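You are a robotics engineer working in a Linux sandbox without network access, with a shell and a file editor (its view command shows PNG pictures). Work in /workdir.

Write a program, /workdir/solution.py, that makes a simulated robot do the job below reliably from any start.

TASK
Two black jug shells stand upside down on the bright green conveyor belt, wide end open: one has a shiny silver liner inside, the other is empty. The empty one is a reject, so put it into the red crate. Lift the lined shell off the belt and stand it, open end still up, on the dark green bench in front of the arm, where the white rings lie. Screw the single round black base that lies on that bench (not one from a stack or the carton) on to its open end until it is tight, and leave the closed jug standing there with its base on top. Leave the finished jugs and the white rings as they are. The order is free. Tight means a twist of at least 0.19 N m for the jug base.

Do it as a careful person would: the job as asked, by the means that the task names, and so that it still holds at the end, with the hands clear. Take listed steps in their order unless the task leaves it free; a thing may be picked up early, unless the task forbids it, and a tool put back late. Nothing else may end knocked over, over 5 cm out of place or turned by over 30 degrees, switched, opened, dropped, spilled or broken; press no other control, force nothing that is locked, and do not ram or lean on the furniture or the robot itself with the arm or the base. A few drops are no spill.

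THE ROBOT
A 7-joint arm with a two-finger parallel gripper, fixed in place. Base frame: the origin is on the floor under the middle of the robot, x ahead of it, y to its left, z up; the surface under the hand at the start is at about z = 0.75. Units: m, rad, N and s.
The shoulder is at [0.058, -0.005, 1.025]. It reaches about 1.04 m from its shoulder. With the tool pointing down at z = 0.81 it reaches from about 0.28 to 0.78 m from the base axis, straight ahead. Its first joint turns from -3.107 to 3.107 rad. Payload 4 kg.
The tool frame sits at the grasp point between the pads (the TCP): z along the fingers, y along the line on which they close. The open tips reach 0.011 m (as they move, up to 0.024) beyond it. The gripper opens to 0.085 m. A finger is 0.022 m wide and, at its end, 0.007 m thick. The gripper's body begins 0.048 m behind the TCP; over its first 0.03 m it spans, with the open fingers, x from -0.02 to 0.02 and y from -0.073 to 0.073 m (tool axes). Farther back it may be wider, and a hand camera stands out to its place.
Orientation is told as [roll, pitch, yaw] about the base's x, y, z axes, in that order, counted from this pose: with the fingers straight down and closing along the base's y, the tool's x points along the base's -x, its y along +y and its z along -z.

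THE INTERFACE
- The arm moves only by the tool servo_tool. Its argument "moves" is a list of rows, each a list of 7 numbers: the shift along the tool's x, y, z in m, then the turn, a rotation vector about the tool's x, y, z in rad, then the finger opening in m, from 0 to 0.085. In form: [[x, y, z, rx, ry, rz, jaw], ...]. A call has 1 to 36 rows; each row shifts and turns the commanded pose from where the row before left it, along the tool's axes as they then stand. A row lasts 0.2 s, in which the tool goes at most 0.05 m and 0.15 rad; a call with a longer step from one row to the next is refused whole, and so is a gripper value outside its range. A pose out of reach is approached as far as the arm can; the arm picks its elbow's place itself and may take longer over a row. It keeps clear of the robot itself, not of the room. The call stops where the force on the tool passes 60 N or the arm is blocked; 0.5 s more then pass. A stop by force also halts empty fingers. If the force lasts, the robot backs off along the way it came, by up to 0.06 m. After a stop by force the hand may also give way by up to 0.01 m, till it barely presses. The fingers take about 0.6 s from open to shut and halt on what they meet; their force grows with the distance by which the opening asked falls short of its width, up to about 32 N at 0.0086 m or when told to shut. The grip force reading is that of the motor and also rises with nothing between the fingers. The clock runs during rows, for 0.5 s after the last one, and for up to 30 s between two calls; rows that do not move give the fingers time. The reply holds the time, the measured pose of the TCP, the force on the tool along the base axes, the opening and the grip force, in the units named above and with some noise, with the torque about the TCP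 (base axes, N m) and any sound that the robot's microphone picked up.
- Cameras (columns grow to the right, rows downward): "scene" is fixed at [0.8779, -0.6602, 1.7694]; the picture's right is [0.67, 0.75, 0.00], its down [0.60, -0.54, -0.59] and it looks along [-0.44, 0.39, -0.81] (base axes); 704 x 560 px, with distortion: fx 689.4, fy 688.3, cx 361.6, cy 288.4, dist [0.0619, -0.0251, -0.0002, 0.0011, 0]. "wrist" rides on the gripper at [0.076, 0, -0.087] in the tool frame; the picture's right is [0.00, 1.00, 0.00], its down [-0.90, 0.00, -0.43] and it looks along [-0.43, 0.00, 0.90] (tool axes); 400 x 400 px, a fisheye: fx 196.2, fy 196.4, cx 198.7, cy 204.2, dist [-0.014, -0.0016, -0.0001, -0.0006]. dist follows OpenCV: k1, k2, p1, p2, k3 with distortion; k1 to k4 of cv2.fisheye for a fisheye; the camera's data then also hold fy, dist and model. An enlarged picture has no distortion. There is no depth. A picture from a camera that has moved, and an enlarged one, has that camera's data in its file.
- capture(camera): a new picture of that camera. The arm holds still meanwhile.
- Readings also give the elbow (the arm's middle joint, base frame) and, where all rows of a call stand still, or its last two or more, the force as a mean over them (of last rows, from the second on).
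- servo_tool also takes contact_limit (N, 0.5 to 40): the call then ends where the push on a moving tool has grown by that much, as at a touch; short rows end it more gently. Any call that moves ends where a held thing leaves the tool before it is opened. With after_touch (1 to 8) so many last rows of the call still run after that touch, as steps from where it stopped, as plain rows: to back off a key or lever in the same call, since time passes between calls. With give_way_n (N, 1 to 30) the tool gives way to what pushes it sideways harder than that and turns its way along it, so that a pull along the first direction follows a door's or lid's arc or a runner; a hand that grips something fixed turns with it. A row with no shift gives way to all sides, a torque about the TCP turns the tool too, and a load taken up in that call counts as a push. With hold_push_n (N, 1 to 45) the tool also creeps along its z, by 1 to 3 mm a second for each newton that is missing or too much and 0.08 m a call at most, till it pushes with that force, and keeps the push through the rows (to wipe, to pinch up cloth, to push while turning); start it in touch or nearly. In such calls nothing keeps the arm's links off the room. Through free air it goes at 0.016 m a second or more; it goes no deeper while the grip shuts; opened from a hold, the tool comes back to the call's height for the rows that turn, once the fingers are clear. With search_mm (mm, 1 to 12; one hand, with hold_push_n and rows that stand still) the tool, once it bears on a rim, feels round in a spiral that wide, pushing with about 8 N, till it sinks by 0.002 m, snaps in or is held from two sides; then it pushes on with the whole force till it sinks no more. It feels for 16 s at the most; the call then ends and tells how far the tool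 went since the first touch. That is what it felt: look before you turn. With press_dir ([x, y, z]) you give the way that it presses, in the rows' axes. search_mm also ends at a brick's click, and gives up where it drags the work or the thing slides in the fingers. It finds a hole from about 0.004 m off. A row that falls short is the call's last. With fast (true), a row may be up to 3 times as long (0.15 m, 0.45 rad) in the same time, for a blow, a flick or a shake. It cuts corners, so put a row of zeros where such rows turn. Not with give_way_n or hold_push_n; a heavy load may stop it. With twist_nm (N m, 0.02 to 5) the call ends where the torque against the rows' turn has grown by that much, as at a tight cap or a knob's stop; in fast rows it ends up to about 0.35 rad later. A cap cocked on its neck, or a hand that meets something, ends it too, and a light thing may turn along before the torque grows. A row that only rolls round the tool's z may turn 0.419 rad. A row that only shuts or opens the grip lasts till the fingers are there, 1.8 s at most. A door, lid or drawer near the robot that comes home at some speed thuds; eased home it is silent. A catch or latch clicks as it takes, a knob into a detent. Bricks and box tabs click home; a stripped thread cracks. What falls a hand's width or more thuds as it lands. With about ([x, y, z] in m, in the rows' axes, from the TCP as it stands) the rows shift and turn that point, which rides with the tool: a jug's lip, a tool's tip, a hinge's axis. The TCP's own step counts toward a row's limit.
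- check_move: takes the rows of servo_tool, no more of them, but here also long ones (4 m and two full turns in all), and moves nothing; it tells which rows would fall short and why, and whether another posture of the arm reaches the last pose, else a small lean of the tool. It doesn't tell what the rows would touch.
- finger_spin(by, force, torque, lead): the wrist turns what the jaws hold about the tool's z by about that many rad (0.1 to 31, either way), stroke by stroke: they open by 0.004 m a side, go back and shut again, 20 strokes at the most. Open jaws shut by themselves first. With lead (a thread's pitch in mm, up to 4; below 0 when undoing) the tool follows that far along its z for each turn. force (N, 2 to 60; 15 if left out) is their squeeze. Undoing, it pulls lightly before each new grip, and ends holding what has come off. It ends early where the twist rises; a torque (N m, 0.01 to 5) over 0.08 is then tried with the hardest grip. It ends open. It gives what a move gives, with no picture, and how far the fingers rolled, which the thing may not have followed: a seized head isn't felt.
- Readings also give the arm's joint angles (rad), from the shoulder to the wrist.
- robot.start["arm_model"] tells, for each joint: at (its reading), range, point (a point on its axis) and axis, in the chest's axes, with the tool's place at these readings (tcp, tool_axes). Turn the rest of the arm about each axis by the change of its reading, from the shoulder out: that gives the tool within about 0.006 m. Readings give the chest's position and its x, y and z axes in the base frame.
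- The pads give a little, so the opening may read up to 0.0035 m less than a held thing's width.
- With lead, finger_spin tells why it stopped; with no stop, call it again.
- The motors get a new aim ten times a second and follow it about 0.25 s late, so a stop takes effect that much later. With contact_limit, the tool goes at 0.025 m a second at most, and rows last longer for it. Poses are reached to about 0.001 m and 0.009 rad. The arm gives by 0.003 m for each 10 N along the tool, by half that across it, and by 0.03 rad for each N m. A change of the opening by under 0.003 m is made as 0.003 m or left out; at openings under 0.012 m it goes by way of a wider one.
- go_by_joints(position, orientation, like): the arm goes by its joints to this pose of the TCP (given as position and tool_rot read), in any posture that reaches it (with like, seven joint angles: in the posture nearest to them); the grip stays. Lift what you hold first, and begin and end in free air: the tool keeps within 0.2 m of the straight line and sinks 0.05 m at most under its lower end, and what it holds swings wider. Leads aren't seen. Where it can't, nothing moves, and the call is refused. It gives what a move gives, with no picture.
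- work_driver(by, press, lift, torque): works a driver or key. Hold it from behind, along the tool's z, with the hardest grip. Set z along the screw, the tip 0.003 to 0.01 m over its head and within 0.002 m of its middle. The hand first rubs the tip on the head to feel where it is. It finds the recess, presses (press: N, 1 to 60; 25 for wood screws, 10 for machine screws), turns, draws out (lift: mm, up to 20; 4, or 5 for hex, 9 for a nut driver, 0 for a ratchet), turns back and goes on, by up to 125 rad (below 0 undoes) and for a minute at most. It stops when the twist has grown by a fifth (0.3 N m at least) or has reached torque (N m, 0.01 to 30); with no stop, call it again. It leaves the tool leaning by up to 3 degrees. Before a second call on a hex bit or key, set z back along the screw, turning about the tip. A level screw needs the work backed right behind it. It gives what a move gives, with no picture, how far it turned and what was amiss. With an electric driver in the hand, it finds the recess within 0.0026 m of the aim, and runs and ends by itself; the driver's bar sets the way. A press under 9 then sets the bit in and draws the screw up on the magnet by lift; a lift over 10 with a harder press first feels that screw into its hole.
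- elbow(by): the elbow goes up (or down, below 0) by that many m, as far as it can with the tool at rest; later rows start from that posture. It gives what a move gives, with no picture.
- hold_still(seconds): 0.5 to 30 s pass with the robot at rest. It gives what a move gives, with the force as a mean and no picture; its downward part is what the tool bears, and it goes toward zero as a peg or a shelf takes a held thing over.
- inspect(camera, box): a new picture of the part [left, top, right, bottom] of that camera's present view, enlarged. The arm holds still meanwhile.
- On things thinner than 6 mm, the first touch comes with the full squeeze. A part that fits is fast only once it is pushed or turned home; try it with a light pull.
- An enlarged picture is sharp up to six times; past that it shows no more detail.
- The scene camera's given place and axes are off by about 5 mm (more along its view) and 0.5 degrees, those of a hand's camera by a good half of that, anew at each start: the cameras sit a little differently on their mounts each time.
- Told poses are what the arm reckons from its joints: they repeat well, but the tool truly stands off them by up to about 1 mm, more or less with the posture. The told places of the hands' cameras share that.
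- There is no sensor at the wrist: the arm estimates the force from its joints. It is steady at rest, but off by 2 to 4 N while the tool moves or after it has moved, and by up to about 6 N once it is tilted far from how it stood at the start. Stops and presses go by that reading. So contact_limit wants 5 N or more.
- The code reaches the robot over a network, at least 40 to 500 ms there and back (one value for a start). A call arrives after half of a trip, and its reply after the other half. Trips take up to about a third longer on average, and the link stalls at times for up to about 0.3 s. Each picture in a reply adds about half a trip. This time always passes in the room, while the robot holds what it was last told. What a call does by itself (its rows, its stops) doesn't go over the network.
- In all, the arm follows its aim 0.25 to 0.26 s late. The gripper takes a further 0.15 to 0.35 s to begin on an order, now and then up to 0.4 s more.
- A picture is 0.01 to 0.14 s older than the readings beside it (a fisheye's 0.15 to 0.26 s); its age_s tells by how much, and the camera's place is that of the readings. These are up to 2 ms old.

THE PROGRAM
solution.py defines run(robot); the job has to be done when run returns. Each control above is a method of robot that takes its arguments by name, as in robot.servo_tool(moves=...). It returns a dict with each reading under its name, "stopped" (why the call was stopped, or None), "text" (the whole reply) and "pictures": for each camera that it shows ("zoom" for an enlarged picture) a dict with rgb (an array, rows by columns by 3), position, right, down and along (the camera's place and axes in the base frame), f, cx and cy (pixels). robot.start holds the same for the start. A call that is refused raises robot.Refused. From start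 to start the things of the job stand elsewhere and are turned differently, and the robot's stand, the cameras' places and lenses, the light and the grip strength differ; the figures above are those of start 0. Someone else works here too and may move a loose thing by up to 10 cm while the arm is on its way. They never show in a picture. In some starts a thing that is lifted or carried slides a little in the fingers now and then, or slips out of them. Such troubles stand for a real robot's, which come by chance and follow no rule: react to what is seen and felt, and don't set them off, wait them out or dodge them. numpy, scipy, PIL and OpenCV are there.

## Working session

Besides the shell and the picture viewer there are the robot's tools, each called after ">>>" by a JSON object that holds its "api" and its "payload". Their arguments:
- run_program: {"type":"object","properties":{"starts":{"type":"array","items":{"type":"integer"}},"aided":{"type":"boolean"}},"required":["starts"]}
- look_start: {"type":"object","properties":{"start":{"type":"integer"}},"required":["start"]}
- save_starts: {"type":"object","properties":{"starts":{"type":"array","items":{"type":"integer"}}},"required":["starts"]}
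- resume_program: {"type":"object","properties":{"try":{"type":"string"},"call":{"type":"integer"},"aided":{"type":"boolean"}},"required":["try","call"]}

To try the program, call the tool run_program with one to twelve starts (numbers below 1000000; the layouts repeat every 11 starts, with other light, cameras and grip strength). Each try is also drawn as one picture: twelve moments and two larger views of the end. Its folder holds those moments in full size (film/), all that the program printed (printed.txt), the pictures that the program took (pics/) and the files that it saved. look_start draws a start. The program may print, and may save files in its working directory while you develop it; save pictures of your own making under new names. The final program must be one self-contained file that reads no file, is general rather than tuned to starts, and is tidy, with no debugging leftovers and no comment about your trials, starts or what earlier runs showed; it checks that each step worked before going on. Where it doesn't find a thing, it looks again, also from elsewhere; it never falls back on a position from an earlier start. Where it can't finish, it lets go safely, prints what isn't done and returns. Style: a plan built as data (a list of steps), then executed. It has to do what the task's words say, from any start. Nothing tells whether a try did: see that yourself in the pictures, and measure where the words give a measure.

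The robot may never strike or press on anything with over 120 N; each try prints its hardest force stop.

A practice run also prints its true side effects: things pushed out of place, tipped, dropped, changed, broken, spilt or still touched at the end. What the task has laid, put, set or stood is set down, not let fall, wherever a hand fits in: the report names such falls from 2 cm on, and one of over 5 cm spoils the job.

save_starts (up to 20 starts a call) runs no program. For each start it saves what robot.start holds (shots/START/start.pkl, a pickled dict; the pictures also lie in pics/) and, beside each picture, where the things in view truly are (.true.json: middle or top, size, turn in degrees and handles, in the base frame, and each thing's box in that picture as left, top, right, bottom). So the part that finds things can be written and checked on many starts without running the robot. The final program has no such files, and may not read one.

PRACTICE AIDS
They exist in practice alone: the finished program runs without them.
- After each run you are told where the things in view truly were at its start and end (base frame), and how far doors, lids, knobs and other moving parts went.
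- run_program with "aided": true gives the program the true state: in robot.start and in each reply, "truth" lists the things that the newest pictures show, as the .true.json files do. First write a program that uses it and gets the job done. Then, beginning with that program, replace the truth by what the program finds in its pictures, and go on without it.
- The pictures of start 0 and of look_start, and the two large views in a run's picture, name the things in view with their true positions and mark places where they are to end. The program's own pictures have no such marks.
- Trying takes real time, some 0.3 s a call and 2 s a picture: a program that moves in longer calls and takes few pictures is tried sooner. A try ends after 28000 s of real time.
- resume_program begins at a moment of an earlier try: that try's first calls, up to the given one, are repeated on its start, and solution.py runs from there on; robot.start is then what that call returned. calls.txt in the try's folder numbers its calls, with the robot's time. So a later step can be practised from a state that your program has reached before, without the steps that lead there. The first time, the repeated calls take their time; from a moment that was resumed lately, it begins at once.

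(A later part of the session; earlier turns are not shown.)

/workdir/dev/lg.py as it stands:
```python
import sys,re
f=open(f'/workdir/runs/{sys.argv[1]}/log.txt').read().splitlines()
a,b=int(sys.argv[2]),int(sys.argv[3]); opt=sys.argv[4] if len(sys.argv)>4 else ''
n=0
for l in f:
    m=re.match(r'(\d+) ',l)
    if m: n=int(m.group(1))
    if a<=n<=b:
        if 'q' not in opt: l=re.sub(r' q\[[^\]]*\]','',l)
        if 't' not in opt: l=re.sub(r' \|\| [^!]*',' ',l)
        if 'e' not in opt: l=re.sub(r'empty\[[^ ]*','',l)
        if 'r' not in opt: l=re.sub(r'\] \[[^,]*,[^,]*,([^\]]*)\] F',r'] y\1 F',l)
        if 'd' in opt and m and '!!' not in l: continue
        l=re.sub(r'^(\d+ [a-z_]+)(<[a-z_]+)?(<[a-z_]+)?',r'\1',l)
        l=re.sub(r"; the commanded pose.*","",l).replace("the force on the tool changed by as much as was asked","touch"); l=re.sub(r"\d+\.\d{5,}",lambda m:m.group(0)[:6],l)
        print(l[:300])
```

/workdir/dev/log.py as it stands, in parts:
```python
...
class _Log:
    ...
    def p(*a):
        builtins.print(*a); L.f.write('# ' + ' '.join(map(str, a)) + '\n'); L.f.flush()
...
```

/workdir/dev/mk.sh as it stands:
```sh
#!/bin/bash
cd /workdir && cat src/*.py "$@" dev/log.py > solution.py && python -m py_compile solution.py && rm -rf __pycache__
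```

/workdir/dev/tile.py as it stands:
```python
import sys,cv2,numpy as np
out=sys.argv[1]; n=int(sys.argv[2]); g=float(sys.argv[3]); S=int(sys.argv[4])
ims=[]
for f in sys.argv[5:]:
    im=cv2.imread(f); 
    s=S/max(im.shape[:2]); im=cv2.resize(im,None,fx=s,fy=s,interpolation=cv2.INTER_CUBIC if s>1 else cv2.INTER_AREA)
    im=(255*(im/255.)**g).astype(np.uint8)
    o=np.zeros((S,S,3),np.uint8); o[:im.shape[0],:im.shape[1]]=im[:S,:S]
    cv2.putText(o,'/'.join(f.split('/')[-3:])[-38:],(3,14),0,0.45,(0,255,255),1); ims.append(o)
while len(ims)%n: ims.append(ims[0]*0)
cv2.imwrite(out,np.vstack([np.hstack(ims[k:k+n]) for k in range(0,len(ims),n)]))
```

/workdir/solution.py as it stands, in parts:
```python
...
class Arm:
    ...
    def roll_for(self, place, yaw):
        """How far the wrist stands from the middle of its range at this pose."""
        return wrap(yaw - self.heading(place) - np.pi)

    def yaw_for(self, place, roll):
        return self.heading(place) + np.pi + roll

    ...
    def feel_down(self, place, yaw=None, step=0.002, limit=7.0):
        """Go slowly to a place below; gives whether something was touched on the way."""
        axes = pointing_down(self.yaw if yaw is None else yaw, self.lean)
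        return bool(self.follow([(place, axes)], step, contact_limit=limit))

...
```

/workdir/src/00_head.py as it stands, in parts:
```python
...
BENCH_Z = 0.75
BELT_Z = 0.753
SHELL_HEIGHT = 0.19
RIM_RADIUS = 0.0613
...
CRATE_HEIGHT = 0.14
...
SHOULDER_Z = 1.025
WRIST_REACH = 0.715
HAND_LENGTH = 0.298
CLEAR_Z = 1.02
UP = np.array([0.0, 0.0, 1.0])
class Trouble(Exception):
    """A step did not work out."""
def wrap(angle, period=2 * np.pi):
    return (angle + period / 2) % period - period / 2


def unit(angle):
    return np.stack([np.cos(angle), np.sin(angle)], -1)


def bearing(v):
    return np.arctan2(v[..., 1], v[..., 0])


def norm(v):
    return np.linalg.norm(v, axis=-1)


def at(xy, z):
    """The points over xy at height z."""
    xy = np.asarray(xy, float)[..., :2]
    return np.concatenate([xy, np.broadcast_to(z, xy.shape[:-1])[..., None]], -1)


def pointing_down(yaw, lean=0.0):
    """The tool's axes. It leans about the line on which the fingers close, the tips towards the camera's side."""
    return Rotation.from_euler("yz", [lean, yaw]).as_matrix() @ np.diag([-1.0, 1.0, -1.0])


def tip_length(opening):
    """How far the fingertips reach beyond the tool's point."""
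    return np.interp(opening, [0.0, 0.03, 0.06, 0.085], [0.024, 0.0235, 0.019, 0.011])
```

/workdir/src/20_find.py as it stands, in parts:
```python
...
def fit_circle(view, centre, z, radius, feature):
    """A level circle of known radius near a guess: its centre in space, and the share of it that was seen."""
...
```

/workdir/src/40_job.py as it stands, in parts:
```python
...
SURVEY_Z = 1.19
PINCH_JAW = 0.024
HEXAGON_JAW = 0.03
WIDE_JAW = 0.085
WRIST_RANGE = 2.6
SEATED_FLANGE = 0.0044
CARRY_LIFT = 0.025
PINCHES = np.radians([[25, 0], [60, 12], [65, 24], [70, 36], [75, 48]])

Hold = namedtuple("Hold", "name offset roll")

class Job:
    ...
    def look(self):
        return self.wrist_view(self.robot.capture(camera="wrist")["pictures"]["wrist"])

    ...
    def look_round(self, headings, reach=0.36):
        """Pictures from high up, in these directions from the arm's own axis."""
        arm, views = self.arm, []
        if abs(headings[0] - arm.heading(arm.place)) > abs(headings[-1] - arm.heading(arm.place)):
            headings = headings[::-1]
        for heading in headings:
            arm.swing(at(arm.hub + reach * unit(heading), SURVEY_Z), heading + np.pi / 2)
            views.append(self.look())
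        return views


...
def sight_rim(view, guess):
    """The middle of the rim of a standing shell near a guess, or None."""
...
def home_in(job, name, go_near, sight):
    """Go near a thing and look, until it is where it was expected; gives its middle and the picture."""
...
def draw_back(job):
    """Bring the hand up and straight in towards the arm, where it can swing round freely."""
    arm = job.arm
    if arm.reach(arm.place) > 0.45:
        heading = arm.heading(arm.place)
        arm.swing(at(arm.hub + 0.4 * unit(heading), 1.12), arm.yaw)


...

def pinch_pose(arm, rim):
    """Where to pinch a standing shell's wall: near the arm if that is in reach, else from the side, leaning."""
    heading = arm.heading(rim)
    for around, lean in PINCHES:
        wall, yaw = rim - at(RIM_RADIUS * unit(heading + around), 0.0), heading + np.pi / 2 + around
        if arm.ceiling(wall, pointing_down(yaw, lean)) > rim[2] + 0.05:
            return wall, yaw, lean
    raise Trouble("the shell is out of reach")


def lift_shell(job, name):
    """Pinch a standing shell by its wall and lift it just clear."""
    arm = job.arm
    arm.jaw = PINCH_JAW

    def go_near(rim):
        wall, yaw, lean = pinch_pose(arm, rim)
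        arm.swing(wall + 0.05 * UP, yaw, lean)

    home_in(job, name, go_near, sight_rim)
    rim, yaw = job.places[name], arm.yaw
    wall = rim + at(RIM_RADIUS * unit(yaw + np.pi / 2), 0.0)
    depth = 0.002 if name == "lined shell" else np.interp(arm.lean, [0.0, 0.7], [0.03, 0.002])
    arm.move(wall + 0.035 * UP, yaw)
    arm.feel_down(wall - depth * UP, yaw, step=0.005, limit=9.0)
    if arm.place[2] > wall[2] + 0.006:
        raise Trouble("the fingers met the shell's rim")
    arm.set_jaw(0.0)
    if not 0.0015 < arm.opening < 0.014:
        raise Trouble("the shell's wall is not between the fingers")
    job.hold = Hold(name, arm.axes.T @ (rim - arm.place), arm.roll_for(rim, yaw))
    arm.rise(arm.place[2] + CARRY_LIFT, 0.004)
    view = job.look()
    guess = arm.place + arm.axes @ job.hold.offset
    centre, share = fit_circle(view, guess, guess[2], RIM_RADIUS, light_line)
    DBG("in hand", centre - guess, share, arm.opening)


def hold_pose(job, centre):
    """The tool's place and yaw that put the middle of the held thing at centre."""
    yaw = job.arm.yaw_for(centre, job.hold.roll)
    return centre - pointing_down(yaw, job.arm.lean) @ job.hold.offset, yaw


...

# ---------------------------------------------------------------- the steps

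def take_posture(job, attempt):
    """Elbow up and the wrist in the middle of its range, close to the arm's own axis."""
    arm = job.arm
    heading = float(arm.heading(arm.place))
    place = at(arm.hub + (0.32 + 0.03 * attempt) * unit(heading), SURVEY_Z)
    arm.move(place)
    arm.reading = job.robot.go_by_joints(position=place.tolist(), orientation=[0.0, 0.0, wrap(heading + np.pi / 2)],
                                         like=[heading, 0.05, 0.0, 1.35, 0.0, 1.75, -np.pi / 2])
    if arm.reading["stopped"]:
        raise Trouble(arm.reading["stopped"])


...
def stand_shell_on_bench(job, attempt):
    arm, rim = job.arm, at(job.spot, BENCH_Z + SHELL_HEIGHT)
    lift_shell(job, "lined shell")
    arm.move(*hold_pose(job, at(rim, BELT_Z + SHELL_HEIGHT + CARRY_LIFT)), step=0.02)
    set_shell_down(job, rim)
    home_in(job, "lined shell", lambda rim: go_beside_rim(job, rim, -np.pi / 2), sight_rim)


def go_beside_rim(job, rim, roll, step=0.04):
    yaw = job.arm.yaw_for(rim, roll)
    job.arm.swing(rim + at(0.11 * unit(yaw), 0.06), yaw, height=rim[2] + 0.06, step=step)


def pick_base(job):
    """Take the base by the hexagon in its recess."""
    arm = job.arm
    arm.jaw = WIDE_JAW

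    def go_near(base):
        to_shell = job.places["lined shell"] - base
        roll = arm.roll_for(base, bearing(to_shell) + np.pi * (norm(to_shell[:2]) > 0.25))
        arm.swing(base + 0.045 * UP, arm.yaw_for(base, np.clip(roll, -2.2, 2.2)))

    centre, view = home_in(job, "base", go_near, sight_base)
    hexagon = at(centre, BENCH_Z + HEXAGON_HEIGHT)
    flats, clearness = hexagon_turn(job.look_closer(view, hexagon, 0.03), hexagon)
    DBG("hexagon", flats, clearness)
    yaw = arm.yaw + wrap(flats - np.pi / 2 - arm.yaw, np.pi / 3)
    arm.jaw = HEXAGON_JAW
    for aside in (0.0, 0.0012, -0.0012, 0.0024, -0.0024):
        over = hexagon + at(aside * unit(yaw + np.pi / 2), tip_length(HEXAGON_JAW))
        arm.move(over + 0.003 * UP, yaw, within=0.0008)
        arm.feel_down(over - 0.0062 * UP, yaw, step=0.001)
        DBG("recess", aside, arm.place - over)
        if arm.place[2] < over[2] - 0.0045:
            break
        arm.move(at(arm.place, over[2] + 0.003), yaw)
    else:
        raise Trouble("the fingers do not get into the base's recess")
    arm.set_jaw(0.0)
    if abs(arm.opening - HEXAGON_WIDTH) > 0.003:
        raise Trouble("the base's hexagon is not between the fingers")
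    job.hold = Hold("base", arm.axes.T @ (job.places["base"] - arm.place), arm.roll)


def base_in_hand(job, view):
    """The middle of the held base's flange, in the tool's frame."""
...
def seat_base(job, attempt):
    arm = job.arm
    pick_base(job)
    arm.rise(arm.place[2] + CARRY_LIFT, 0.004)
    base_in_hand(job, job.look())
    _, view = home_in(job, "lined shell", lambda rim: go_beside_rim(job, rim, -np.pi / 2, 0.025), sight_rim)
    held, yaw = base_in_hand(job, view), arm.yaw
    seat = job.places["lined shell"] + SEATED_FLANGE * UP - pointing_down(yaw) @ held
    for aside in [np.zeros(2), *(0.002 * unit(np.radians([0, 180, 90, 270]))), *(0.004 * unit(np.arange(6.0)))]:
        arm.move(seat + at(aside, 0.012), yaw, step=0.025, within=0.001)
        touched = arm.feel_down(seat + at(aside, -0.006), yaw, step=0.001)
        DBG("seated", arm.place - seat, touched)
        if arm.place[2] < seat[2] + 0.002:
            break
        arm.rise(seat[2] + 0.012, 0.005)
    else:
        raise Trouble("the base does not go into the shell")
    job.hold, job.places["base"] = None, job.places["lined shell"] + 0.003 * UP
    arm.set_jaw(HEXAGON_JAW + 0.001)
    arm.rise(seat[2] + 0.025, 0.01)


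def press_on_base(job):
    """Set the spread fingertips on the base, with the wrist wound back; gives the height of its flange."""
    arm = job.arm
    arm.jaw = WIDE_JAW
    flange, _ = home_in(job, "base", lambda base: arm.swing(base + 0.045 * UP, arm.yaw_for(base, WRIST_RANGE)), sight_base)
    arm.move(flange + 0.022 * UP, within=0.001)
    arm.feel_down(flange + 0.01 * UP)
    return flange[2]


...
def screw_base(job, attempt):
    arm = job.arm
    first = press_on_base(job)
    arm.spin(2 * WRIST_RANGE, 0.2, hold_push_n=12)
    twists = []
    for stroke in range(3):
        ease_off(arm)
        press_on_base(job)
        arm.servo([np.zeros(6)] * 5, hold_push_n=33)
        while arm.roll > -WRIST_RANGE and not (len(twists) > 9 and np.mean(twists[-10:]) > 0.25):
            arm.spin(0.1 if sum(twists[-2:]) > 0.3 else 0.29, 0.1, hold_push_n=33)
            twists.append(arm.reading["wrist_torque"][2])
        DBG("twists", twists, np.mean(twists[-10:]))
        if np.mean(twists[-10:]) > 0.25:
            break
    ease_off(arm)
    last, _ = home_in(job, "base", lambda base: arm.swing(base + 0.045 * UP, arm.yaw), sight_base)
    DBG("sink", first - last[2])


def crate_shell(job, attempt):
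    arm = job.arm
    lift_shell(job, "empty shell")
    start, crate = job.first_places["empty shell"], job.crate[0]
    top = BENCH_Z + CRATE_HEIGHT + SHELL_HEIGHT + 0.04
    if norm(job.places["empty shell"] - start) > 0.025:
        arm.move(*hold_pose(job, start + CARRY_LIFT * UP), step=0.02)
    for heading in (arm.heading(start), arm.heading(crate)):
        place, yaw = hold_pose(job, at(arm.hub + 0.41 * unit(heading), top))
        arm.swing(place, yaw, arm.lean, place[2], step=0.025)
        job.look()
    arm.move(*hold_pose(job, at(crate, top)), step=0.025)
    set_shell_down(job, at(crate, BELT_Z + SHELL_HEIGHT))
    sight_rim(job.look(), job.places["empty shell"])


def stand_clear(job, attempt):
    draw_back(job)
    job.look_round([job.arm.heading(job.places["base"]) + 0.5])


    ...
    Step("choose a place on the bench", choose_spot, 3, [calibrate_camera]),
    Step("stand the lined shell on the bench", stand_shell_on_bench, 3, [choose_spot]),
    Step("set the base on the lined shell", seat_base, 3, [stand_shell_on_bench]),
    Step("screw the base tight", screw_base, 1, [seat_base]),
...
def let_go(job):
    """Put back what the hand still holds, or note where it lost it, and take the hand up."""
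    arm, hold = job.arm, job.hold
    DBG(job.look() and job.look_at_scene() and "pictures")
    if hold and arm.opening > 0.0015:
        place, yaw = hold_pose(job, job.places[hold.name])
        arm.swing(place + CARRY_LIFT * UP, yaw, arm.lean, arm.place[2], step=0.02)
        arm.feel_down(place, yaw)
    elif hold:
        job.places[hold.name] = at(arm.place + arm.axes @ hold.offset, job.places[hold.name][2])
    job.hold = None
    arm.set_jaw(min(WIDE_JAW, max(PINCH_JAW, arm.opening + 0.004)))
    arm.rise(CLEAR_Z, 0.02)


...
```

>>> {"api": "resume_program", "payload": {"try": "016_start6", "call": 102, "aided": true}}

```text
start 6: the program ran to its end; ended at 228 s after 12 calls; force stops 0; side effects: none; picture: runs/017_start6/film.png
truly, at the start (base frame, m): empty jug shell middle [0.68, -0.346, 0.848], turned -135.0 degrees; reject crate middle [0.565, -0.008, 0.82], turned 60.0 degrees; jug shell middle [0.534, -0.484, 0.848], turned 15.0 degrees; near bench top [0.218, -0.359, 0.75], turned -135.0 degrees; silicone seal ring middle [0.313, -0.126, 0.752], turned -115.0 degrees
truly, at the end (base frame, m): empty jug shell middle [0.798, -0.37, 0.805], turned -103.0 degrees; reject crate middle [0.565, -0.008, 0.82], turned 60.0 degrees; jug shell middle [0.195, -0.366, 0.845], turned -46.0 degrees; silicone seal ring middle [0.414, -0.297, 0.752], turned -95.0 degrees; silicone seal ring middle [0.313, -0.126, 0.752], turned -115.0 degrees; silicone seal ring middle [0.23, -0.252, 0.752], turned -135.0 degrees; pressure screw middle [0.206, -0.378, 0.938], turned to 0.2 degrees (shut 0.0, open 900.0); jug base middle [0.206, -0.378, 0.938], turned 165.0 degrees; vacuum jug middle [0.289, -0.656, 0.855], turned -76.0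 degrees; vacuum jug's liner middle [0.293, -0.672, 0.847], turned 23.0 degrees
truly, parts that move: pressure screw turns from 0 (shut) to 900 (open) degrees: 0 at the start, 0 to 0.2 on the way, 0.2 at the end
[{'name': 'empty jug shell', 'centre': [0.798, -0.37, 0.805], 'size': [0.161, 0.129, 0.19], 'yaw': -103.0, 'tilt': 82, 'foot_top_z': [0.697, 0.913], 'handles': [[0.78, -0.3, 0.765]]}]
```

```bash
cd /workdir && ls runs/017_start6/pics/*.png; python dev/tile.py dev/t.png 4 0.6 420 $(ls runs/017_start6/pics/*.png | tail -8)
```

```text
runs/017_start6/pics/130_scene.png
runs/017_start6/pics/131_zoom.png
runs/017_start6/pics/133_wrist.png
runs/017_start6/pics/134_zoom.png
runs/017_start6/pics/136_wrist.png
runs/017_start6/pics/137_zoom.png
runs/017_start6/pics/139_wrist.png
runs/017_start6/pics/141_zoom.png
```

View /workdir/dev/t.png

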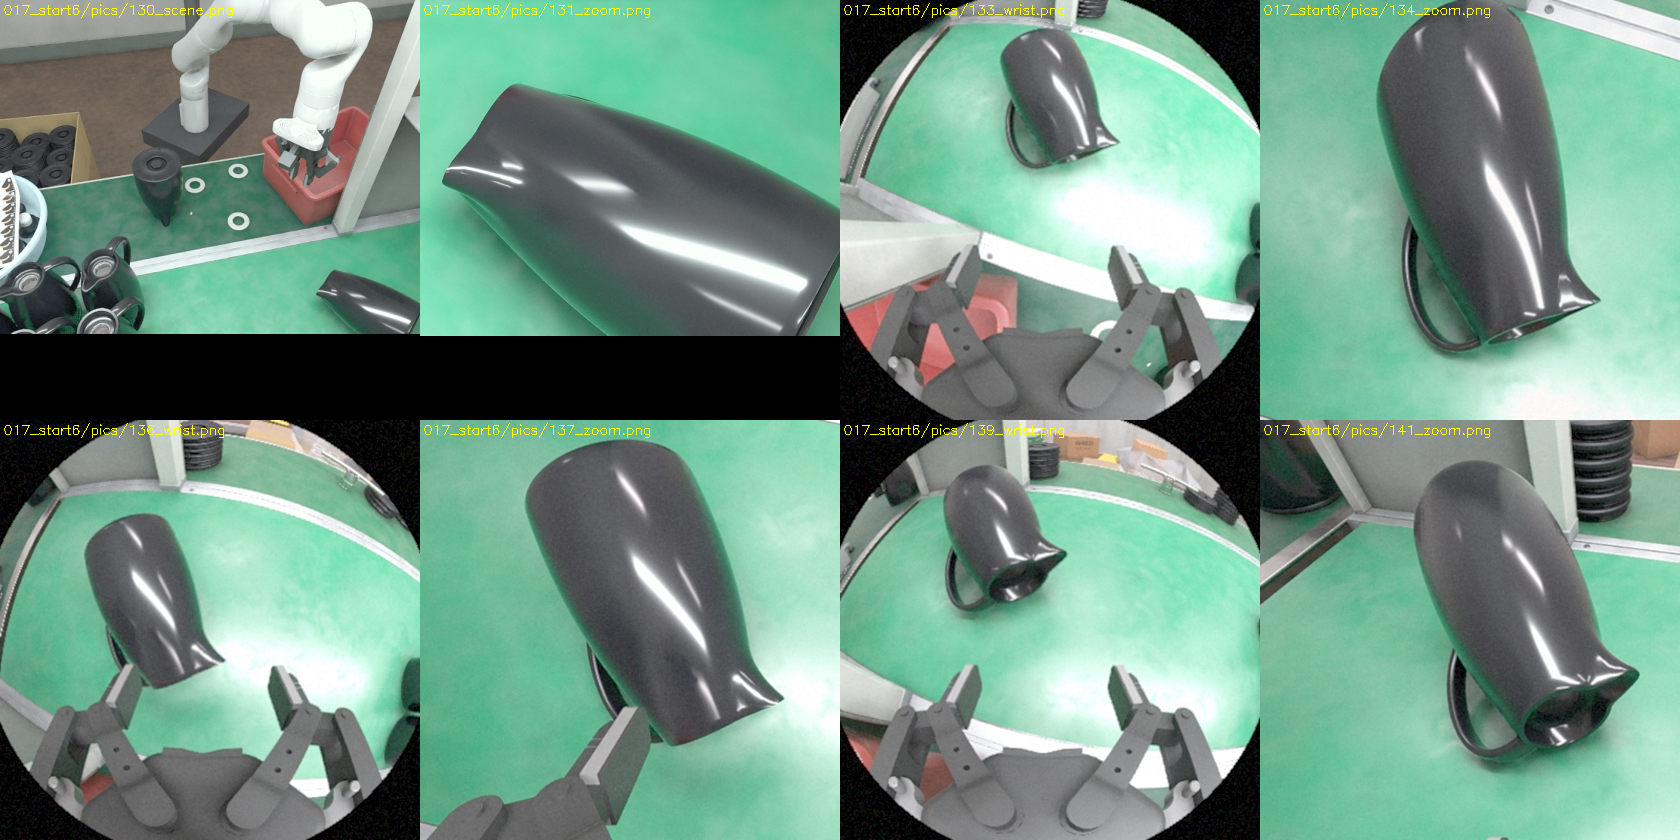

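```bash
cd /workdir && python - <<'E'
s=open('src/00_head.py').read()
a=s.index("def pointing_down"); b=s.index("def tip_length")
s=s[:a]+'''def turned(vector):
    return Rotation.from_rotvec(vector).as_matrix()


def pointing_down(facing):
    """The tool's axes with the fingers down and the camera's side facing that way."""
    return turned(facing * UP) @ np.diag([1.0, -1.0, -1.0])


'''+s[b:]
open('src/00_head.py','w').write(s)
E
cat > src/30_arm.py <<'E'


# ---------------------------------------------------------------- the arm

class Arm:
    """Moves in base coordinates on top of servo_tool, and keeps the last readings."""

    def __init__(self, robot):
        self.robot = robot
        self.reading = robot.start
        self.jaw = WIDE_JAW
        self.hub = np.array(robot.start["arm_model"]["point"][0][:2])

    @property
    def place(self):
        return np.array(self.reading["position"])

    @property
    def axes(self):
        return Rotation.from_euler("xyz", self.reading["tool_rot"]).as_matrix() @ pointing_down(np.pi)

    @property
    def opening(self):
        return self.reading["opening"]

    @property
    def roll(self):
        last_joint = self.reading["joint angles"][6]
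        return last_joint + wrap(self.attitude(self.place, self.axes)[0] - last_joint)

    def heading(self, place):
        return bearing(np.asarray(place)[..., :2] - self.hub)

    def reach(self, place):
        return norm(np.asarray(place)[..., :2] - self.hub)

    def out(self, heading, reach, z):
        return at(self.hub + reach * unit(heading), z)

    def attitude(self, place, axes):
        """The tool's roll from the middle of the wrist's range and its two tilts, as the arm sees them at a place."""
        local = turned(-self.heading(place) * UP) @ axes
        tilt = np.cross(-UP, local[:, 2])
        tilt *= np.arctan2(norm(tilt), -local[2, 2]) / (norm(tilt) + 1e-12)
        return np.array([bearing(turned(-tilt) @ local[:, 0]), *tilt[:2]])

    def axes_for(self, place, roll, tilt_x=0.0, tilt_y=0.0):
        return turned(self.heading(place) * UP) @ turned([tilt_x, tilt_y, 0.0]) @ pointing_down(roll)

    def stretch(self, place, axes):
        """How far the wrist is from the shoulder at a pose."""
        return norm(place - HAND_LENGTH * axes[:, 2] - at(self.hub, SHOULDER_Z))

    def ceiling(self, place, axes):
        """How high the tool gets over a place, with these axes."""
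        wrist = at(place, 0.0) - HAND_LENGTH * axes[:, 2]
        return SHOULDER_Z + np.sqrt(max(FULL_STRETCH ** 2 - self.reach(wrist) ** 2, 0)) - wrist[2]

    def arc(self, place, attitude, end_place, end_attitude, step=0.04):
        """Poses on the way round the arm's own axis, within the wrist's range."""
        a = np.array([self.heading(place), self.reach(place), place[2], *attitude])
        b = np.array([self.heading(end_place), self.reach(end_place), end_place[2], *end_attitude])
        way = b - a
        count = max(norm([way[0] * max(a[1], b[1]), *way[1:3]]) / step, norm([way[0] + way[3], *way[4:]]) / 0.135)
        poses = []
        for values in np.linspace(a, b, int(count) + 2):
            poses.append((self.out(*values[:3]), self.axes_for(self.out(*values[:3]), *values[3:])))
        return poses

    def servo(self, rows, **options):
        """Run rows of shifts and turns; gives why they were stopped, if they were."""
        for first in range(0, len(rows), 36):
            moves = [[*map(float, row), float(self.jaw)] for row in rows[first:first + 36]]
            self.reading = self.robot.servo_tool(moves=moves, **options)
            if self.reading["stopped"]:
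                break
        return self.reading["stopped"]

    def follow(self, poses, step, **options):
        """Go through the poses (place, axes) in straight lines; gives why it stopped, if it did."""
        rows, place, axes = [], self.place, self.axes
        for next_place, next_axes in poses:
            shift, spin = next_place - place, Rotation.from_matrix(axes.T @ next_axes).as_rotvec()
            count = int(max(norm(shift) / step, norm(spin) / 0.145)) + 1
            rows += [[*(shift @ axes @ turned(spin * i / count) / count), *(spin / count)] for i in range(count)]
            place, axes = next_place, next_axes
        return self.servo(rows, **options)

    def travel(self, poses, step=0.04):
        """Follow poses through free air."""
        stopped = self.follow(poses, step)
        if stopped:
            raise Trouble(stopped.split(";")[0])

    def move(self, place, axes=None, step=0.04, within=0.003):
        """Go straight to a pose, and correct until it is reached."""
        axes = self.axes if axes is None else axes
        for _ in range(4):
            self.travel([(place, axes)], step)
            if norm(self.place - place) < within:
                return
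        if norm(self.place - place) > 0.005:
            raise Trouble("the arm does not reach the place")

    def rise(self, z, step=0.04):
        z = min(z, self.ceiling(self.place, self.axes))
        if self.place[2] < z - 0.003:
            self.move(at(self.place, z), step=step)

    def swing(self, place, axes, height=CLEAR_Z, step=0.04):
        """Go to a pose round the arm's own axis, no lower than a height on the way unless the way is short."""
        start, end = self.place, place
        if norm(end[:2] - start[:2]) > 0.03:
            start, end = at(start, max(start[2], height)), at(end, max(end[2], height))
        lowest = min(self.place[2], place[2])
        poses = self.arc(start, [self.roll, *self.attitude(start, self.axes)[1:]], end, self.attitude(end, axes), step)
        poses = [(at(p, min(p[2], max(self.ceiling(p, a), lowest))), a) for p, a in poses]
        self.travel(poses + [(place, axes)], step)
        if norm(self.place - place) > 0.008:
            raise Trouble("the arm does not reach the place")

    def feel(self, place, axes=None, step=0.002, limit=7.0):
        """Go slowly to a pose; gives whether something was touched on the way."""
        return bool(self.follow([(place, self.axes if axes is None else axes)], step, contact_limit=limit))

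    def spin(self, angle, step, **options):
        """Turn about the tool's own axis, clockwise from above for a positive angle."""
        count = int(abs(angle) / step) + 1
        return self.servo([[0, 0, 0, 0, 0, angle / count]] * count, **options)

    def set_jaw(self, opening):
        self.jaw = opening
        self.servo([np.zeros(6)] * 2)
E
python - <<'E'
s=open('/workdir/src/40_job.py').read()
def rep(a,b,n=1):
    global s
    assert s.count(a)>=1,a
    s=s.replace(a,b)
def between(a,b,new):
    global s
    i=s.index(a); j=s.index(b,i); s=s[:i]+new+s[j:]
rep('"name offset roll"','"name offset attitude"')
rep('''            arm.swing(at(arm.hub + reach * unit(heading), SURVEY_Z), heading + np.pi / 2)
''','''            place = arm.out(heading, reach, SURVEY_Z)
            arm.swing(place, arm.axes_for(place, -np.pi / 2))
''')
rep('''        heading = arm.heading(arm.place)
        arm.swing(at(arm.hub + 0.4 * unit(heading), 1.12), arm.yaw)''','''        place = arm.out(arm.heading(arm.place), 0.4, 1.12)
        arm.swing(place, arm.axes_for(place, np.clip(arm.roll, -WRIST_RANGE, WRIST_RANGE)))''')
between("def pinch_pose","# ---------------------------------------------------------------- the steps",'''def pinch_pose(arm, rim):
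    """Where to pinch a standing shell's wall: near the arm if that is in reach, else from the side, leaning."""
    for around, lean in PINCHES:
        axes = arm.axes_for(rim, around - np.pi / 2) @ turned([0.0, lean, 0.0])
        wall = rim + RIM_RADIUS * axes[:, 1]
        if arm.stretch(wall + 0.05 * UP, axes) < FULL_STRETCH:
            return wall, axes
    raise Trouble("the shell is out of reach")


def lift_shell(job, name):
    """Pinch a standing shell by its wall and lift it just clear."""
    arm = job.arm
    arm.jaw = PINCH_JAW

    def go_near(rim):
        wall, axes = pinch_pose(arm, rim)
        arm.swing(wall + 0.05 * UP, axes)

    home_in(job, name, go_near, sight_rim)
    rim, axes = job.places[name], arm.axes
    wall = rim + RIM_RADIUS * axes[:, 1]
    depth = 0.002 if name == "lined shell" else max(0.03 - 0.043 * axes[2, 0], 0.002)
    arm.move(wall + 0.035 * UP)
    arm.feel(wall - depth * UP, step=0.005, limit=9.0)
    if arm.place[2] > wall[2] + 0.006:
        raise Trouble("the fingers met the shell's rim")
    arm.set_jaw(0.0)
    if not 0.0015 < arm.opening < 0.014:
        raise Trouble("the shell's wall is not between the fingers")
    job.hold = Hold(name, (rim - arm.place) @ axes, arm.attitude(rim, axes))
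    arm.rise(arm.place[2] + CARRY_LIFT, 0.005)
    view = job.look()
    guess = arm.place + arm.axes @ job.hold.offset
    centre, share = fit_circle(view, guess, guess[2], RIM_RADIUS, light_line)
    DBG("in hand", centre - guess, share, arm.opening)


def hold_pose(job, centre):
    """The tool's pose that puts the middle of the held thing's top at centre."""
    axes = job.arm.axes_for(centre, *job.hold.attitude)
    return centre - axes @ job.hold.offset, axes


def check_hold(job):
    if job.arm.opening < 0.0015:
        raise Trouble(f"the {job.hold.name} has slipped out of the fingers")


def set_shell_down(job, top):
    """Lower the held shell until it stands with its top there, and let go of it."""
    arm = job.arm
    place, axes = hold_pose(job, top)
    if arm.place[2] < place[2] + 0.04 or not arm.feel(place + 0.02 * UP, axes, step=0.005):
        arm.feel(place - 0.001 * UP, axes)
    DBG("set down", arm.place - place)
    check_hold(job)
    if arm.place[2] > place[2] + 0.05:
        arm.rise(arm.place[2] + 0.03, 0.01)
        raise Trouble("the shell met something on its way down")
    job.places[job.hold.name], job.hold = top, None
    arm.set_jaw(PINCH_JAW)
    arm.rise(CLEAR_Z, 0.02)


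''')
rep('''    place = at(arm.hub + (0.32 + 0.03 * attempt) * unit(heading), SURVEY_Z)''','''    place = arm.out(heading, 0.32 + 0.03 * attempt, SURVEY_Z)''')
rep("arm.yaw_for(","arm.axes_for(")
between("def go_beside_rim","def pick_base",'''def go_beside_rim(job, rim, facing):
    """Bring the camera over a rim, with the fingers well to one side of it."""
    job.arm.swing(rim + at(-0.135 * unit(facing), 0.06), pointing_down(facing), rim[2] + 0.06, step=0.048)


''')
rep("go_beside_rim(job, rim, -np.pi / 2), sight_rim)","go_beside_rim(job, rim, bearing(arm.axes[:, 0])), sight_rim)")
rep('''        roll = arm.roll_for(base, bearing(to_shell) + np.pi * (norm(to_shell[:2]) > 0.25))''','''        roll = wrap(bearing(to_shell) + np.pi * (norm(to_shell[:2]) < 0.2) - arm.heading(base))''')
between("    yaw = arm.yaw + wrap(flats","    else:\n        raise Trouble(\"the fingers do not get",'''    facing = bearing(arm.axes[:, 0])
    axes = pointing_down(facing + wrap(flats - np.pi / 2 - facing, np.pi / 3))
    arm.jaw = HEXAGON_JAW
    for aside in (0.0, 0.0012, -0.0012, 0.0024, -0.0024):
        over = hexagon + aside * axes[:, 1] + tip_length(HEXAGON_JAW) * UP
        arm.move(over + 0.003 * UP, axes, within=0.0008)
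        arm.feel(over - 0.0062 * UP, axes, step=0.001)
        DBG("recess", aside, arm.place - over)
        if arm.place[2] < over[2] - 0.0045:
            break
        arm.move(at(arm.place, over[2] + 0.003))
''')
rep('''arm.axes.T @ (job.places["base"] - arm.place), arm.roll)''','''(job.places["base"] - arm.place) @ axes, arm.attitude(hexagon, axes))''')
between("    arm.rise(arm.place[2] + CARRY_LIFT, 0.004)\n    base_in_hand","        DBG(\"seated\"",'''    arm.rise(arm.place[2] + CARRY_LIFT, 0.005)
    rim = job.places["lined shell"]
    facing = bearing(rim - arm.place)
    if norm(rim[:2] - arm.place[:2]) > 0.2:
        arm.move(at(rim[:2] - 0.19 * unit(facing), arm.place[2]))
    _, view = home_in(job, "lined shell", lambda rim: go_beside_rim(job, rim, facing), sight_rim)
    axes = pointing_down(facing)
    seat = job.places["lined shell"] + SEATED_FLANGE * UP - axes @ base_in_hand(job, view)
    for aside in [np.zeros(2), *(0.002 * unit(np.radians([0, 180, 90, 270]))), *(0.004 * unit(np.arange(6.0)))]:
        arm.move(seat + at(aside, 0.025), axes)
        touched = arm.feel(seat + at(aside, -0.006), axes, step=0.002)
''')
rep("        arm.rise(seat[2] + 0.012, 0.005)\n","")
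rep("        if arm.place[2] < seat[2] + 0.002:","        check_hold(job)\n        if arm.place[2] < seat[2] + 0.0025:")
rep("arm.feel_down(flange","arm.feel(flange")
rep("arm.swing(base + 0.045 * UP, arm.yaw)","arm.swing(base + 0.045 * UP, arm.axes)")
between("def crate_shell","def stand_clear",'''def crate_shell(job, attempt):
    arm = job.arm
    lift_shell(job, "empty shell")
    start, crate = job.first_places["lined shell"], job.crate[0]
    top = BENCH_Z + CRATE_HEIGHT + SHELL_HEIGHT + 0.04
    heading = arm.heading(start) + 0.05
    arm.move(*hold_pose(job, arm.out(heading, arm.reach(start) - 0.08, start[2] + CARRY_LIFT)), step=0.02)
    way = [arm.out(heading, arm.reach(start) - 0.1, top), arm.out(heading + 0.2, 0.42, top), arm.out(arm.heading(crate), 0.42, top), at(crate, top)]
    arm.travel([hold_pose(job, p) for p in way], 0.048)
    job.look()
    set_shell_down(job, at(crate, BELT_Z + SHELL_HEIGHT))
    sight_rim(job.look(), job.places["empty shell"])


''')
rep('''        place, yaw = hold_pose(job, job.places[hold.name])
        arm.swing(place + CARRY_LIFT * UP, yaw, arm.lean, arm.place[2], step=0.02)
        arm.feel_down(place, yaw)''','''        place, axes = hold_pose(job, job.places[hold.name])
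        arm.swing(place + CARRY_LIFT * UP, axes, arm.place[2], step=0.02)
        arm.feel(place, axes)''')
rep("seat_base, 3,","seat_base, 10,"); rep("stand_shell_on_bench, 3,","stand_shell_on_bench, 6,")
open('/workdir/src/40_job.py','w').write(s)
E
sed -i 's/WRIST_REACH/FULL_STRETCH/' src/00_head.py; grep -n "yaw" src/*.py; dev/mk.sh
cat > dev/sm.py <<'E'
import sys,glob,re
for d in sorted(glob.glob(f'/workdir/runs/{sys.argv[1]}_start*'),key=lambda s:int(s.split('start')[1])):
    L=open(d+'/log.txt').read().splitlines(); out=[]; n=0
    for l in L:
        m=re.match(r'(\d+) ',l)
        if m: n=m.group(1)
        if re.match(r'## ('+sys.argv[2]+')',l) or l.startswith('# '):
            l=re.sub(r"-?\d+\.\d{5,}",lambda m:m.group(0)[:6],l); l=re.sub(r'Trying to (\w+ \w+ \w+)[^:]*:',r'\1:',l)
            out.append(f"@{n}"+l.lstrip('#').replace(', ',',')[:110])
    print(d.split('/')[-1],' '.join(out))
E
```

```text
(no output)
```

>>> {"api": "run_program", "payload": {"starts": [0,5,6,8,9,10], "aided": true}}

```text
start 0: the program ran to its end; ended at 215 s after 104 calls; force stops 0; side effects: none; picture: runs/018_start0/film.png
truly, at the start (base frame, m): empty jug shell middle [0.68, -0.346, 0.848], turned -135.0 degrees; reject crate middle [0.537, 0.018, 0.82], turned -142.0 degrees; jug shell middle [0.534, -0.484, 0.848], turned 15.0 degrees; near bench top [0.218, -0.359, 0.75], turned -135.0 degrees; silicone seal ring middle [0.23, -0.252, 0.752], turned -135.0 degrees
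truly, at the end (base frame, m): empty jug shell middle [0.547, 0.037, 0.849], turned -103.0 degrees; reject crate middle [0.537, 0.018, 0.82], turned -142.0 degrees; jug shell middle [0.239, -0.396, 0.845], turned -32.0 degrees; near bench top [0.218, -0.359, 0.75], turned -135.0 degrees; jug base middle [0.252, -0.405, 0.938], turned 169.0 degrees; pressure screw middle [0.252, -0.405, 0.938], turned to 0.0 degrees (shut 0.0, open 900.0); silicone seal ring middle [0.313, -0.126, 0.752], turned -115.0 degrees
truly, parts that move: pressure screw turns from 0 (shut) to 900 (open) degrees: 0 at the start, 0 to 0 on the way, 0 at the end
Trying to stand the lined shell on the bench: stopped in row 6: the held thing left the tool

start 5: the program ran to its end; ended at 179 s after 98 calls; force stops 0; side effects: none; picture: runs/018_start5/film.png
truly, at the start (base frame, m): empty jug shell middle [0.678, -0.335, 0.848], turned -39.0 degrees; reject crate middle [0.586, 0.031, 0.82], turned 47.0 degrees; jug shell middle [0.534, -0.484, 0.848], turned 15.0 degrees; near bench top [0.218, -0.359, 0.75], turned -135.0 degrees; silicone seal ring middle [0.313, -0.126, 0.752], turned -115.0 degrees
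truly, at the end (base frame, m): empty jug shell middle [0.575, 0.035, 0.849], turned -6.0 degrees; reject crate middle [0.586, 0.031, 0.82], turned 47.0 degrees; jug shell middle [0.267, -0.367, 0.845], turned -15.0 degrees; jug base middle [0.283, -0.371, 0.938], turned -174.0 degrees; pressure screw middle [0.283, -0.371, 0.938], turned to 0.1 degrees (shut 0.0, open 900.0); silicone seal ring middle [0.313, -0.126, 0.752], turned -115.0 degrees
truly, parts that move: pressure screw turns from 0 (shut) to 900 (open) degrees: 0 at the start, 0 to 0.1 on the way, 0.1 at the end

start 6: the program ran to its end; ended at 217 s after 115 calls; force stops 8, the hardest at 80 N; side effects: none; picture: runs/018_start6/film.png
truly, at the start (base frame, m): empty jug shell middle [0.68, -0.346, 0.848], turned -135.0 degrees; reject crate middle [0.565, -0.008, 0.82], turned 60.0 degrees; jug shell middle [0.534, -0.484, 0.848], turned 15.0 degrees; near bench top [0.218, -0.359, 0.75], turned -135.0 degrees; silicone seal ring middle [0.313, -0.126, 0.752], turned -115.0 degrees
truly, at the end (base frame, m): empty jug shell middle [0.574, 0.012, 0.849], turned -103.0 degrees; reject crate middle [0.565, -0.008, 0.82], turned 60.0 degrees; jug shell middle [0.189, -0.368, 0.845], turned -6.0 degrees; jug base middle [0.205, -0.374, 0.944], turned 35.0 degrees; pressure screw middle [0.205, -0.374, 0.943], turned to 0.2 degrees (shut 0.0, open 900.0); silicone seal ring middle [0.414, -0.297, 0.752], turned -95.0 degrees; silicone seal ring middle [0.313, -0.126, 0.752], turned -115.0 degrees
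truly, parts that move: pressure screw turns from 0 (shut) to 900 (open) degrees: 0 at the start, 0 to 0.2 on the way, 0.2 at the end
Trying to set the base on the lined shell: stopped in row 6: the held thing left the tool
Trying to set the base on the lined shell: stopped in row 4: the held thing left the tool
Trying to set the base on the lined shell: stopped in row 5: the force on the tool passed its limit at 78 N (t
Trying to set the base on the lined shell: stopped in row 5: the force on the tool passed its limit at 80 N (t
Trying to set the base on the lined shell: stopped in row 5: the force on the tool passed its limit at 67 N (t
Trying to set the base on the lined shell: stopped in row 5: the force on the tool passed its limit at 67 N (t
Trying to set the base on the lined shell: stopped in row 5: the force on the tool passed its limit at 68 N (t
Trying to set the base on the lined shell: stopped in row 5: the force on the tool passed its limit at 78 N (t
Trying to set the base on the lined shell: stopped in row 5: the force on the tool passed its limit at 66 N (t
Trying to set the base on the lined shell: stopped in row 5: the force on the tool passed its limit at 66 N (t
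Not done: set the base on the lined shell
Not done: screw the base tight

start 8: the program ran to its end; ended at 458 s after 226 calls; force stops 0; side effects: shell tipped; shell seal tipped; base tipped; base on the floor; shell seal was pushed out of place; shell liner was pushed out of place; picture: runs/018_start8/film.png
truly, at the start (base frame, m): empty jug shell middle [0.644, -0.381, 0.848], turned -135.0 degrees; reject crate middle [0.536, -0.013, 0.82], turned -132.0 degrees; jug shell middle [0.498, -0.52, 0.848], turned 15.0 degrees; near bench top [0.183, -0.395, 0.75], turned -135.0 degrees; silicone seal ring middle [0.277, -0.162, 0.752], turned -115.0 degrees
truly, at the end (base frame, m): empty jug shell middle [0.546, -0.001, 0.849], turned -102.0 degrees; reject crate middle [0.537, -0.011, 0.82], turned -133.0 degrees; jug shell middle [0.243, -0.077, 0.804], turned 55.0 degrees; near bench top [0.183, -0.395, 0.75], turned -135.0 degrees; silicone seal ring middle [0.277, -0.162, 0.752], turned -115.0 degrees
truly, parts that move: pressure screw turns from 0 (shut) to 900 (open) degrees: 0 at the start, 0 to 0.1 on the way, 0.1 at the end
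Trying to stand the lined shell on the bench: stopped in row 6: the held thing left the tool
Trying to set the base on the lined shell: stopped in row 7: the held thing left the tool
Trying to set the base on the lined shell: stopped in row 3: the held thing left the tool
Trying to set the base on the lined shell: the fingers do not get into the base's recess
Trying to set the base on the lined shell: the fingers do not get into the base's recess
Trying to set the base on the lined shell: the fingers do not get into the base's recess
Trying to set the base on the lined shell: the base is not to be seen
Trying to set the base on the lined shell: the base is not to be seen
Trying to set the base on the lined shell: the base is not to be seen
Trying to set the base on the lined shell: the base is not to be seen
Trying to set the base on the lined shell: the base is not to be seen
Not done: set the base on the lined shell
Not done: screw the base tight

start 9: the program ran to its end; ended at 196 s after 99 calls; force stops 0; side effects: none; picture: runs/018_start9/film.png
truly, at the start (base frame, m): empty jug shell middle [0.725, 0.136, 0.848], turned -90.0 degrees; reject crate middle [0.426, 0.304, 0.82], turned -86.0 degrees; jug shell middle [0.72, -0.065, 0.848], turned 60.0 degrees; near bench top [0.408, -0.2, 0.75], turned -90.0 degrees; silicone seal ring middle [0.31, 0.031, 0.752], turned -70.0 degrees
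truly, at the end (base frame, m): empty jug shell middle [0.446, 0.293, 0.849], turned -74.0 degrees; reject crate middle [0.414, 0.353, 0.82], turned -88.0 degrees; jug shell middle [0.372, 0.089, 0.847], turned 22.0 degrees; near bench top [0.408, -0.2, 0.75], turned -90.0 degrees; jug base middle [0.354, 0.117, 0.936], turned -155.0 degrees; pressure screw middle [0.354, 0.117, 0.935], turned to 0.6 degrees (shut 0.0, open 900.0)
truly, parts that move: pressure screw turns from 0 (shut) to 900 (open) degrees: 0 at the start, 0 to 0.6 on the way, 0.6 at the end

start 10: the program ran to its end; ended at 181 s after 89 calls; force stops 0; side effects: none; picture: runs/018_start10/film.png
truly, at the start (base frame, m): empty jug shell middle [0.698, 0.135, 0.848], turned 2.0 degrees; reject crate middle [0.41, 0.27, 0.82], turned -90.0 degrees; jug shell middle [0.72, -0.065, 0.848], turned 60.0 degrees; near bench top [0.408, -0.2, 0.75], turned -90.0 degrees; silicone seal ring middle [0.682, -0.368, 0.925], turned 68.0 degrees; jug base middle [0.348, -0.4, 0.758], turned -90.0 degrees; pressure screw middle [0.348, -0.4, 0.758], turned to 0.0 degrees (shut 0.0, open 900.0); silicone seal ring middle [0.34, -0.115, 0.752], turned -90.0 degrees; vacuum jug middle [0.668, -0.36, 0.855], turned -31.0 degrees
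truly, at the end (base frame, m): empty jug shell middle [0.402, 0.26, 0.849], turned 28.0 degrees; reject crate middle [0.41, 0.27, 0.82], turned -90.0 degrees; jug shell middle [0.396, -0.213, 0.845], turned 5.0 degrees; jug base middle [0.412, -0.212, 0.938], turned 45.0 degrees; pressure screw middle [0.412, -0.212, 0.938], turned to 0.0 degrees (shut 0.0, open 900.0); silicone seal ring middle [0.503, -0.018, 0.752], turned -50.0 degrees
truly, parts that move: pressure screw turns from 0 (shut) to 900 (open) degrees: 0 at the start, 0 to 0 on the way, 0 at the end
```

```bash
cd /workdir && python dev/sm.py 018 'room|in hand|sink' | sed 's/@[0-9]* \(set the\|Not done\)[^@]*//g'; cat > dev/lt.sh <<'E'
#!/bin/bash
python /workdir/dev/lg.py "$@" | grep -v "capture\|inspect\|^# \|## pictures" | sed 's/ y[-0-9.]* F/ F/; s/Tz [-0-9.]* //; s/<<lambda>//; s/ !! stops so far[^!]*/ /'
E
chmod +x dev/lt.sh; dev/lt.sh 018_start6 48 60 t; echo; python dev/lg.py 018_start8 20 110 td | grep -v "## \(base\|rim\|pict\|hex\|shine\)\|^# "| cut -c1-230 | head -30
```

```text
018_start0 @19 room 0.1087 [0.2488,-0.3958] @26 in hand [-0.003,-0.0001,0.0004] 0.4167 0.0027 @27 stand the lined: stopped in row 6: the held thing left the tool @40 in hand [-0.0029,0.0006,0.0008] 0.4111 0.0045 @87 sink 0.0035 @94 in hand [-0.0041,-0.0002,0.0004] 0.2056 0.0048
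018_start5 @19 room 0.0912 [0.279,-0.3647] @26 in hand [-0.0015,-0.0001,-0.002] 0.4056 0.0029 @74 sink 0.0031 @86 in hand [-0.0034,0.0012,-0.0005] 0.1944 0.0036
018_start6 @19 room 0.0792 [0.2048,-0.367] @26 in hand [-0.0023,0.0004,-0.0005] 0.4111 0.0027 @104 in hand [-0.0037,-0.0009,0.0015] 0.3111 0.0048
018_start8 @20 room 0.084 [0.3762,-0.217] @27 in hand [-0.0017,0.0002,-0.0022] 0.4167 0.0045 @28 stand the lined: stopped in row 6: the held thing left the tool @41 in hand [0.0009,-0.0002,-0.0316] 0.5167 0.004 @216 in hand [-0.0018,0.0024,-0.0004] 0.2722 0.0032
018_start9 @19 room 0.1091 [0.4288,0.1022] @26 in hand [-0.0005,-0.0007,-0.0011] 0.4222 0.0043 @73 sink 0.0037 @89 in hand [-0.0016,-0.0024,-0.0006] 0.3167 0.004
018_start10 @19 room 0.0816 [0.4051,-0.2105] @26 in hand [-0.0009,-0.0012,-0.0002] 0.4222 0.0045 @72 sink 0.0036 @79 in hand [-0.0019,-0.0016,0.0004] 0.3056 0.0029
48 feel [9,7.0] t106.6 [0.0341,-0.4604,0.784] F[-0.2,-0.4,2.6] o 0.0304 0.2 ||  jug s[0.19,-0.363,0.845]-10/0 jug b[0.034,-0.459,0.758]-135/0
## recess 0.0 [-0.0001, 0.0002, -0.0055]
49 set_jaw [2] t108.2 [0.0339,-0.4607,0.7842] F[-0.3,1.3,6.2] o 0.0273 43.2 ||  jug s[0.19,-0.363,0.845]-10/0 jug b[0.034,-0.46,0.758]-135/0
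50 move [6] t110.4 [0.0344,-0.4604,0.8085] F[-0.4,-0.3,-0.8] o 0.0273 43.8 ||  jug s[0.19,-0.363,0.845]-10/0 jug b[0.035,-0.459,0.783]-135/0
51 swing [27] t116.9 [0.0869,-0.4305,0.9997] F[-0.3,-0.2,-0.6] o 0.0273 43.2 ||  jug s[0.19,-0.363,0.845]-10/0 jug b[0.086,-0.43,0.974]29/0
## rim [0.2054, -0.368] 0.7578 [0.2054, -0.3673, 0.9391] 0.8
## held [-0.0018, 0.0004, 0.0235] 0.4833
53 move [4] t119.5 [0.207,-0.3661,0.993] F[-0.4,-1.4,-0.5] o 0.0 33.0 ||  jug s[0.19,-0.363,0.845]-10/0 jug b[0.211,-0.373,0.944]30/18 !! stopped in row 4: the held thing left the tool
56 set_jaw [2] t122.7 [0.2069,-0.3663,0.9931] F[-0.2,-1.5,-0.7] o 0.0239 0.0 ||  jug s[0.19,-0.363,0.845]-10/0 jug b[0.211,-0.373,0.944]30/18
57 move [2] t124.0 [0.2066,-0.3658,1.0199] F[0.8,-1.6,0.4] o 0.0239 0.1 ||  jug s[0.19,-0.363,0.845]-10/0 jug b[0.211,-0.373,0.944]30/18
58 swing [8] t127.1 [0.2124,-0.3804,0.9649] F[-0.5,-0.9,5.5] o 0.0863 2.7 ||  jug s[0.189,-0.365,0.845]-8/0 jug b[0.208,-0.374,0.946]32/6 !! stopped in row 5: the force on the tool passed its limit at 78 N (the readings are from after the stop)

## room 0.084 [0.3762, -0.217]
## in hand [-0.0017, 0.0002, -0.0022] 0.4167 0.0045
28 move [16] t64.1 [0.4094,-0.3974,0.965] y1.246 F[0.8,2.6,1.9] Tz 0.23 o 0.0 26.0 ||  jug s[0.473,-0.477,0.848]15/0 !! stopped in row 6: the held thing left the tool
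## in hand [0.0009, -0.0002, -0.0316] 0.5167 0.004
43 feel [14,7.0] t88.4 [0.3154,-0.2059,0.9566] y1.405 F[0.4,1.1,3.0] Tz 0.19 o 0.0035 32.5 ||  jug s[0.361,-0.224,0.845]25/0 !! stopped in row 7: touch
## set down [0.0003, 0.0002, 0.0194]
## recess 0.0 [-0.0002, 0.0001, -0.0054]
55 move [7] t113.4 [0.2066,-0.3407,0.8095] y-2.347 F[0.1,1.3,2.8] Tz 0.41 o 0.0 27.8 ||  jug s[0.361,-0.224,0.845]25/0 jug b[0.148,-0.366,0.758]-134/0 !! stopped in row 7: the held thing left the tool
## search base [array([ 0.1467 , -0.3648])]
## recess 0.0 [-0.0001, -0.0004, -0.0059]
71 move [3] t150.1 [0.2175,-0.3201,0.8093] y-2.339 F[0.8,0.0,2.2] Tz 0.3 o 0.0 26.2 ||  jug s[0.361,-0.224,0.845]25/0 jug b[0.189,-0.337,0.761]-133/3 !! stopped in row 3: the held thing left the tool
82 feel [10,7.0] t179.0 [0.1898,-0.3358,0.787] y-2.323 F[2.1,3.8,3.0] Tz 0.37 o 0.0296 0.2 ||  jug s[0.361,-0.224,0.845]25/0 jug b[0.189,-0.337,0.761]-133/3 !! stopped in row 10: touch
## recess 0.0 [0.0012, 0.0003, -0.0025]
85 feel [10,7.0] t184.2 [0.1896,-0.3365,0.7871] y-2.314 F[1.6,0.9,4.7] Tz 0.3 o 0.0296 0.2 ||  jug s[0.361,-0.224,0.845]25/0 jug b[0.189,-0.337,0.761]-133/3 !! stopped in row 9: touch
## recess 0.0012 [0.0001, 0.0004, -0.0024]
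88 feel [9,7.0] t188.6 [0.1877,-0.3356,0.7914] y-2.323 F[1.3,1.0,2.4] Tz 0.28 o 0.0296 0.1 ||  jug s[0.361,-0.224,0.845]25/0 jug b[0.189,-0.336,0.761]-133/3 !! stopped in row 5: touch
## recess -0.0012 [-0.0, -0.0004, 0.0019]
## recess 0.0024 [0.0002, 0.0003, -0.0038]
95 feel [10,7.0] t200.4 [0.1874,-0.3351,0.7859] y-2.323 F[1.5,0.4,3.8] Tz 0.29 o 0.0296 0.6 ||  jug s[0.361,-0.224,0.845]25/0 jug b[0.186,-0.334,0.761]-133/3 !! stopped in row 10: touch
## recess -0.0024 [0.0006, -0.0007, -0.0036]
105 feel [10,7.0] t216.6 [0.1905,-0.3335,0.7929] y-2.299 F[0.1,0.7,4.4] Tz 0.24 o 0.0304 0.0 ||  jug s[0.361,-0.224,0.845]25/0 jug b[0.194,-0.336,0.761]-130/3 !! stopped in row 4: touch
## recess 0.0 [0.0004, 0.0001, 0.0034]
110 feel [10,7.0] t223.0 [0.1907,-0.335,0.793] y-2.299 F[0.4,1.1,2.9] Tz 0.29 o 0.0304 0.1 ||  jug s[0.361,-0.224,0.845]25/0 jug b[0.194,-0.337,0.761]-130/3 !! stopped in row 4: touch
## recess 0.0012 [-0.0003, -0.0006, 0.0035]
```

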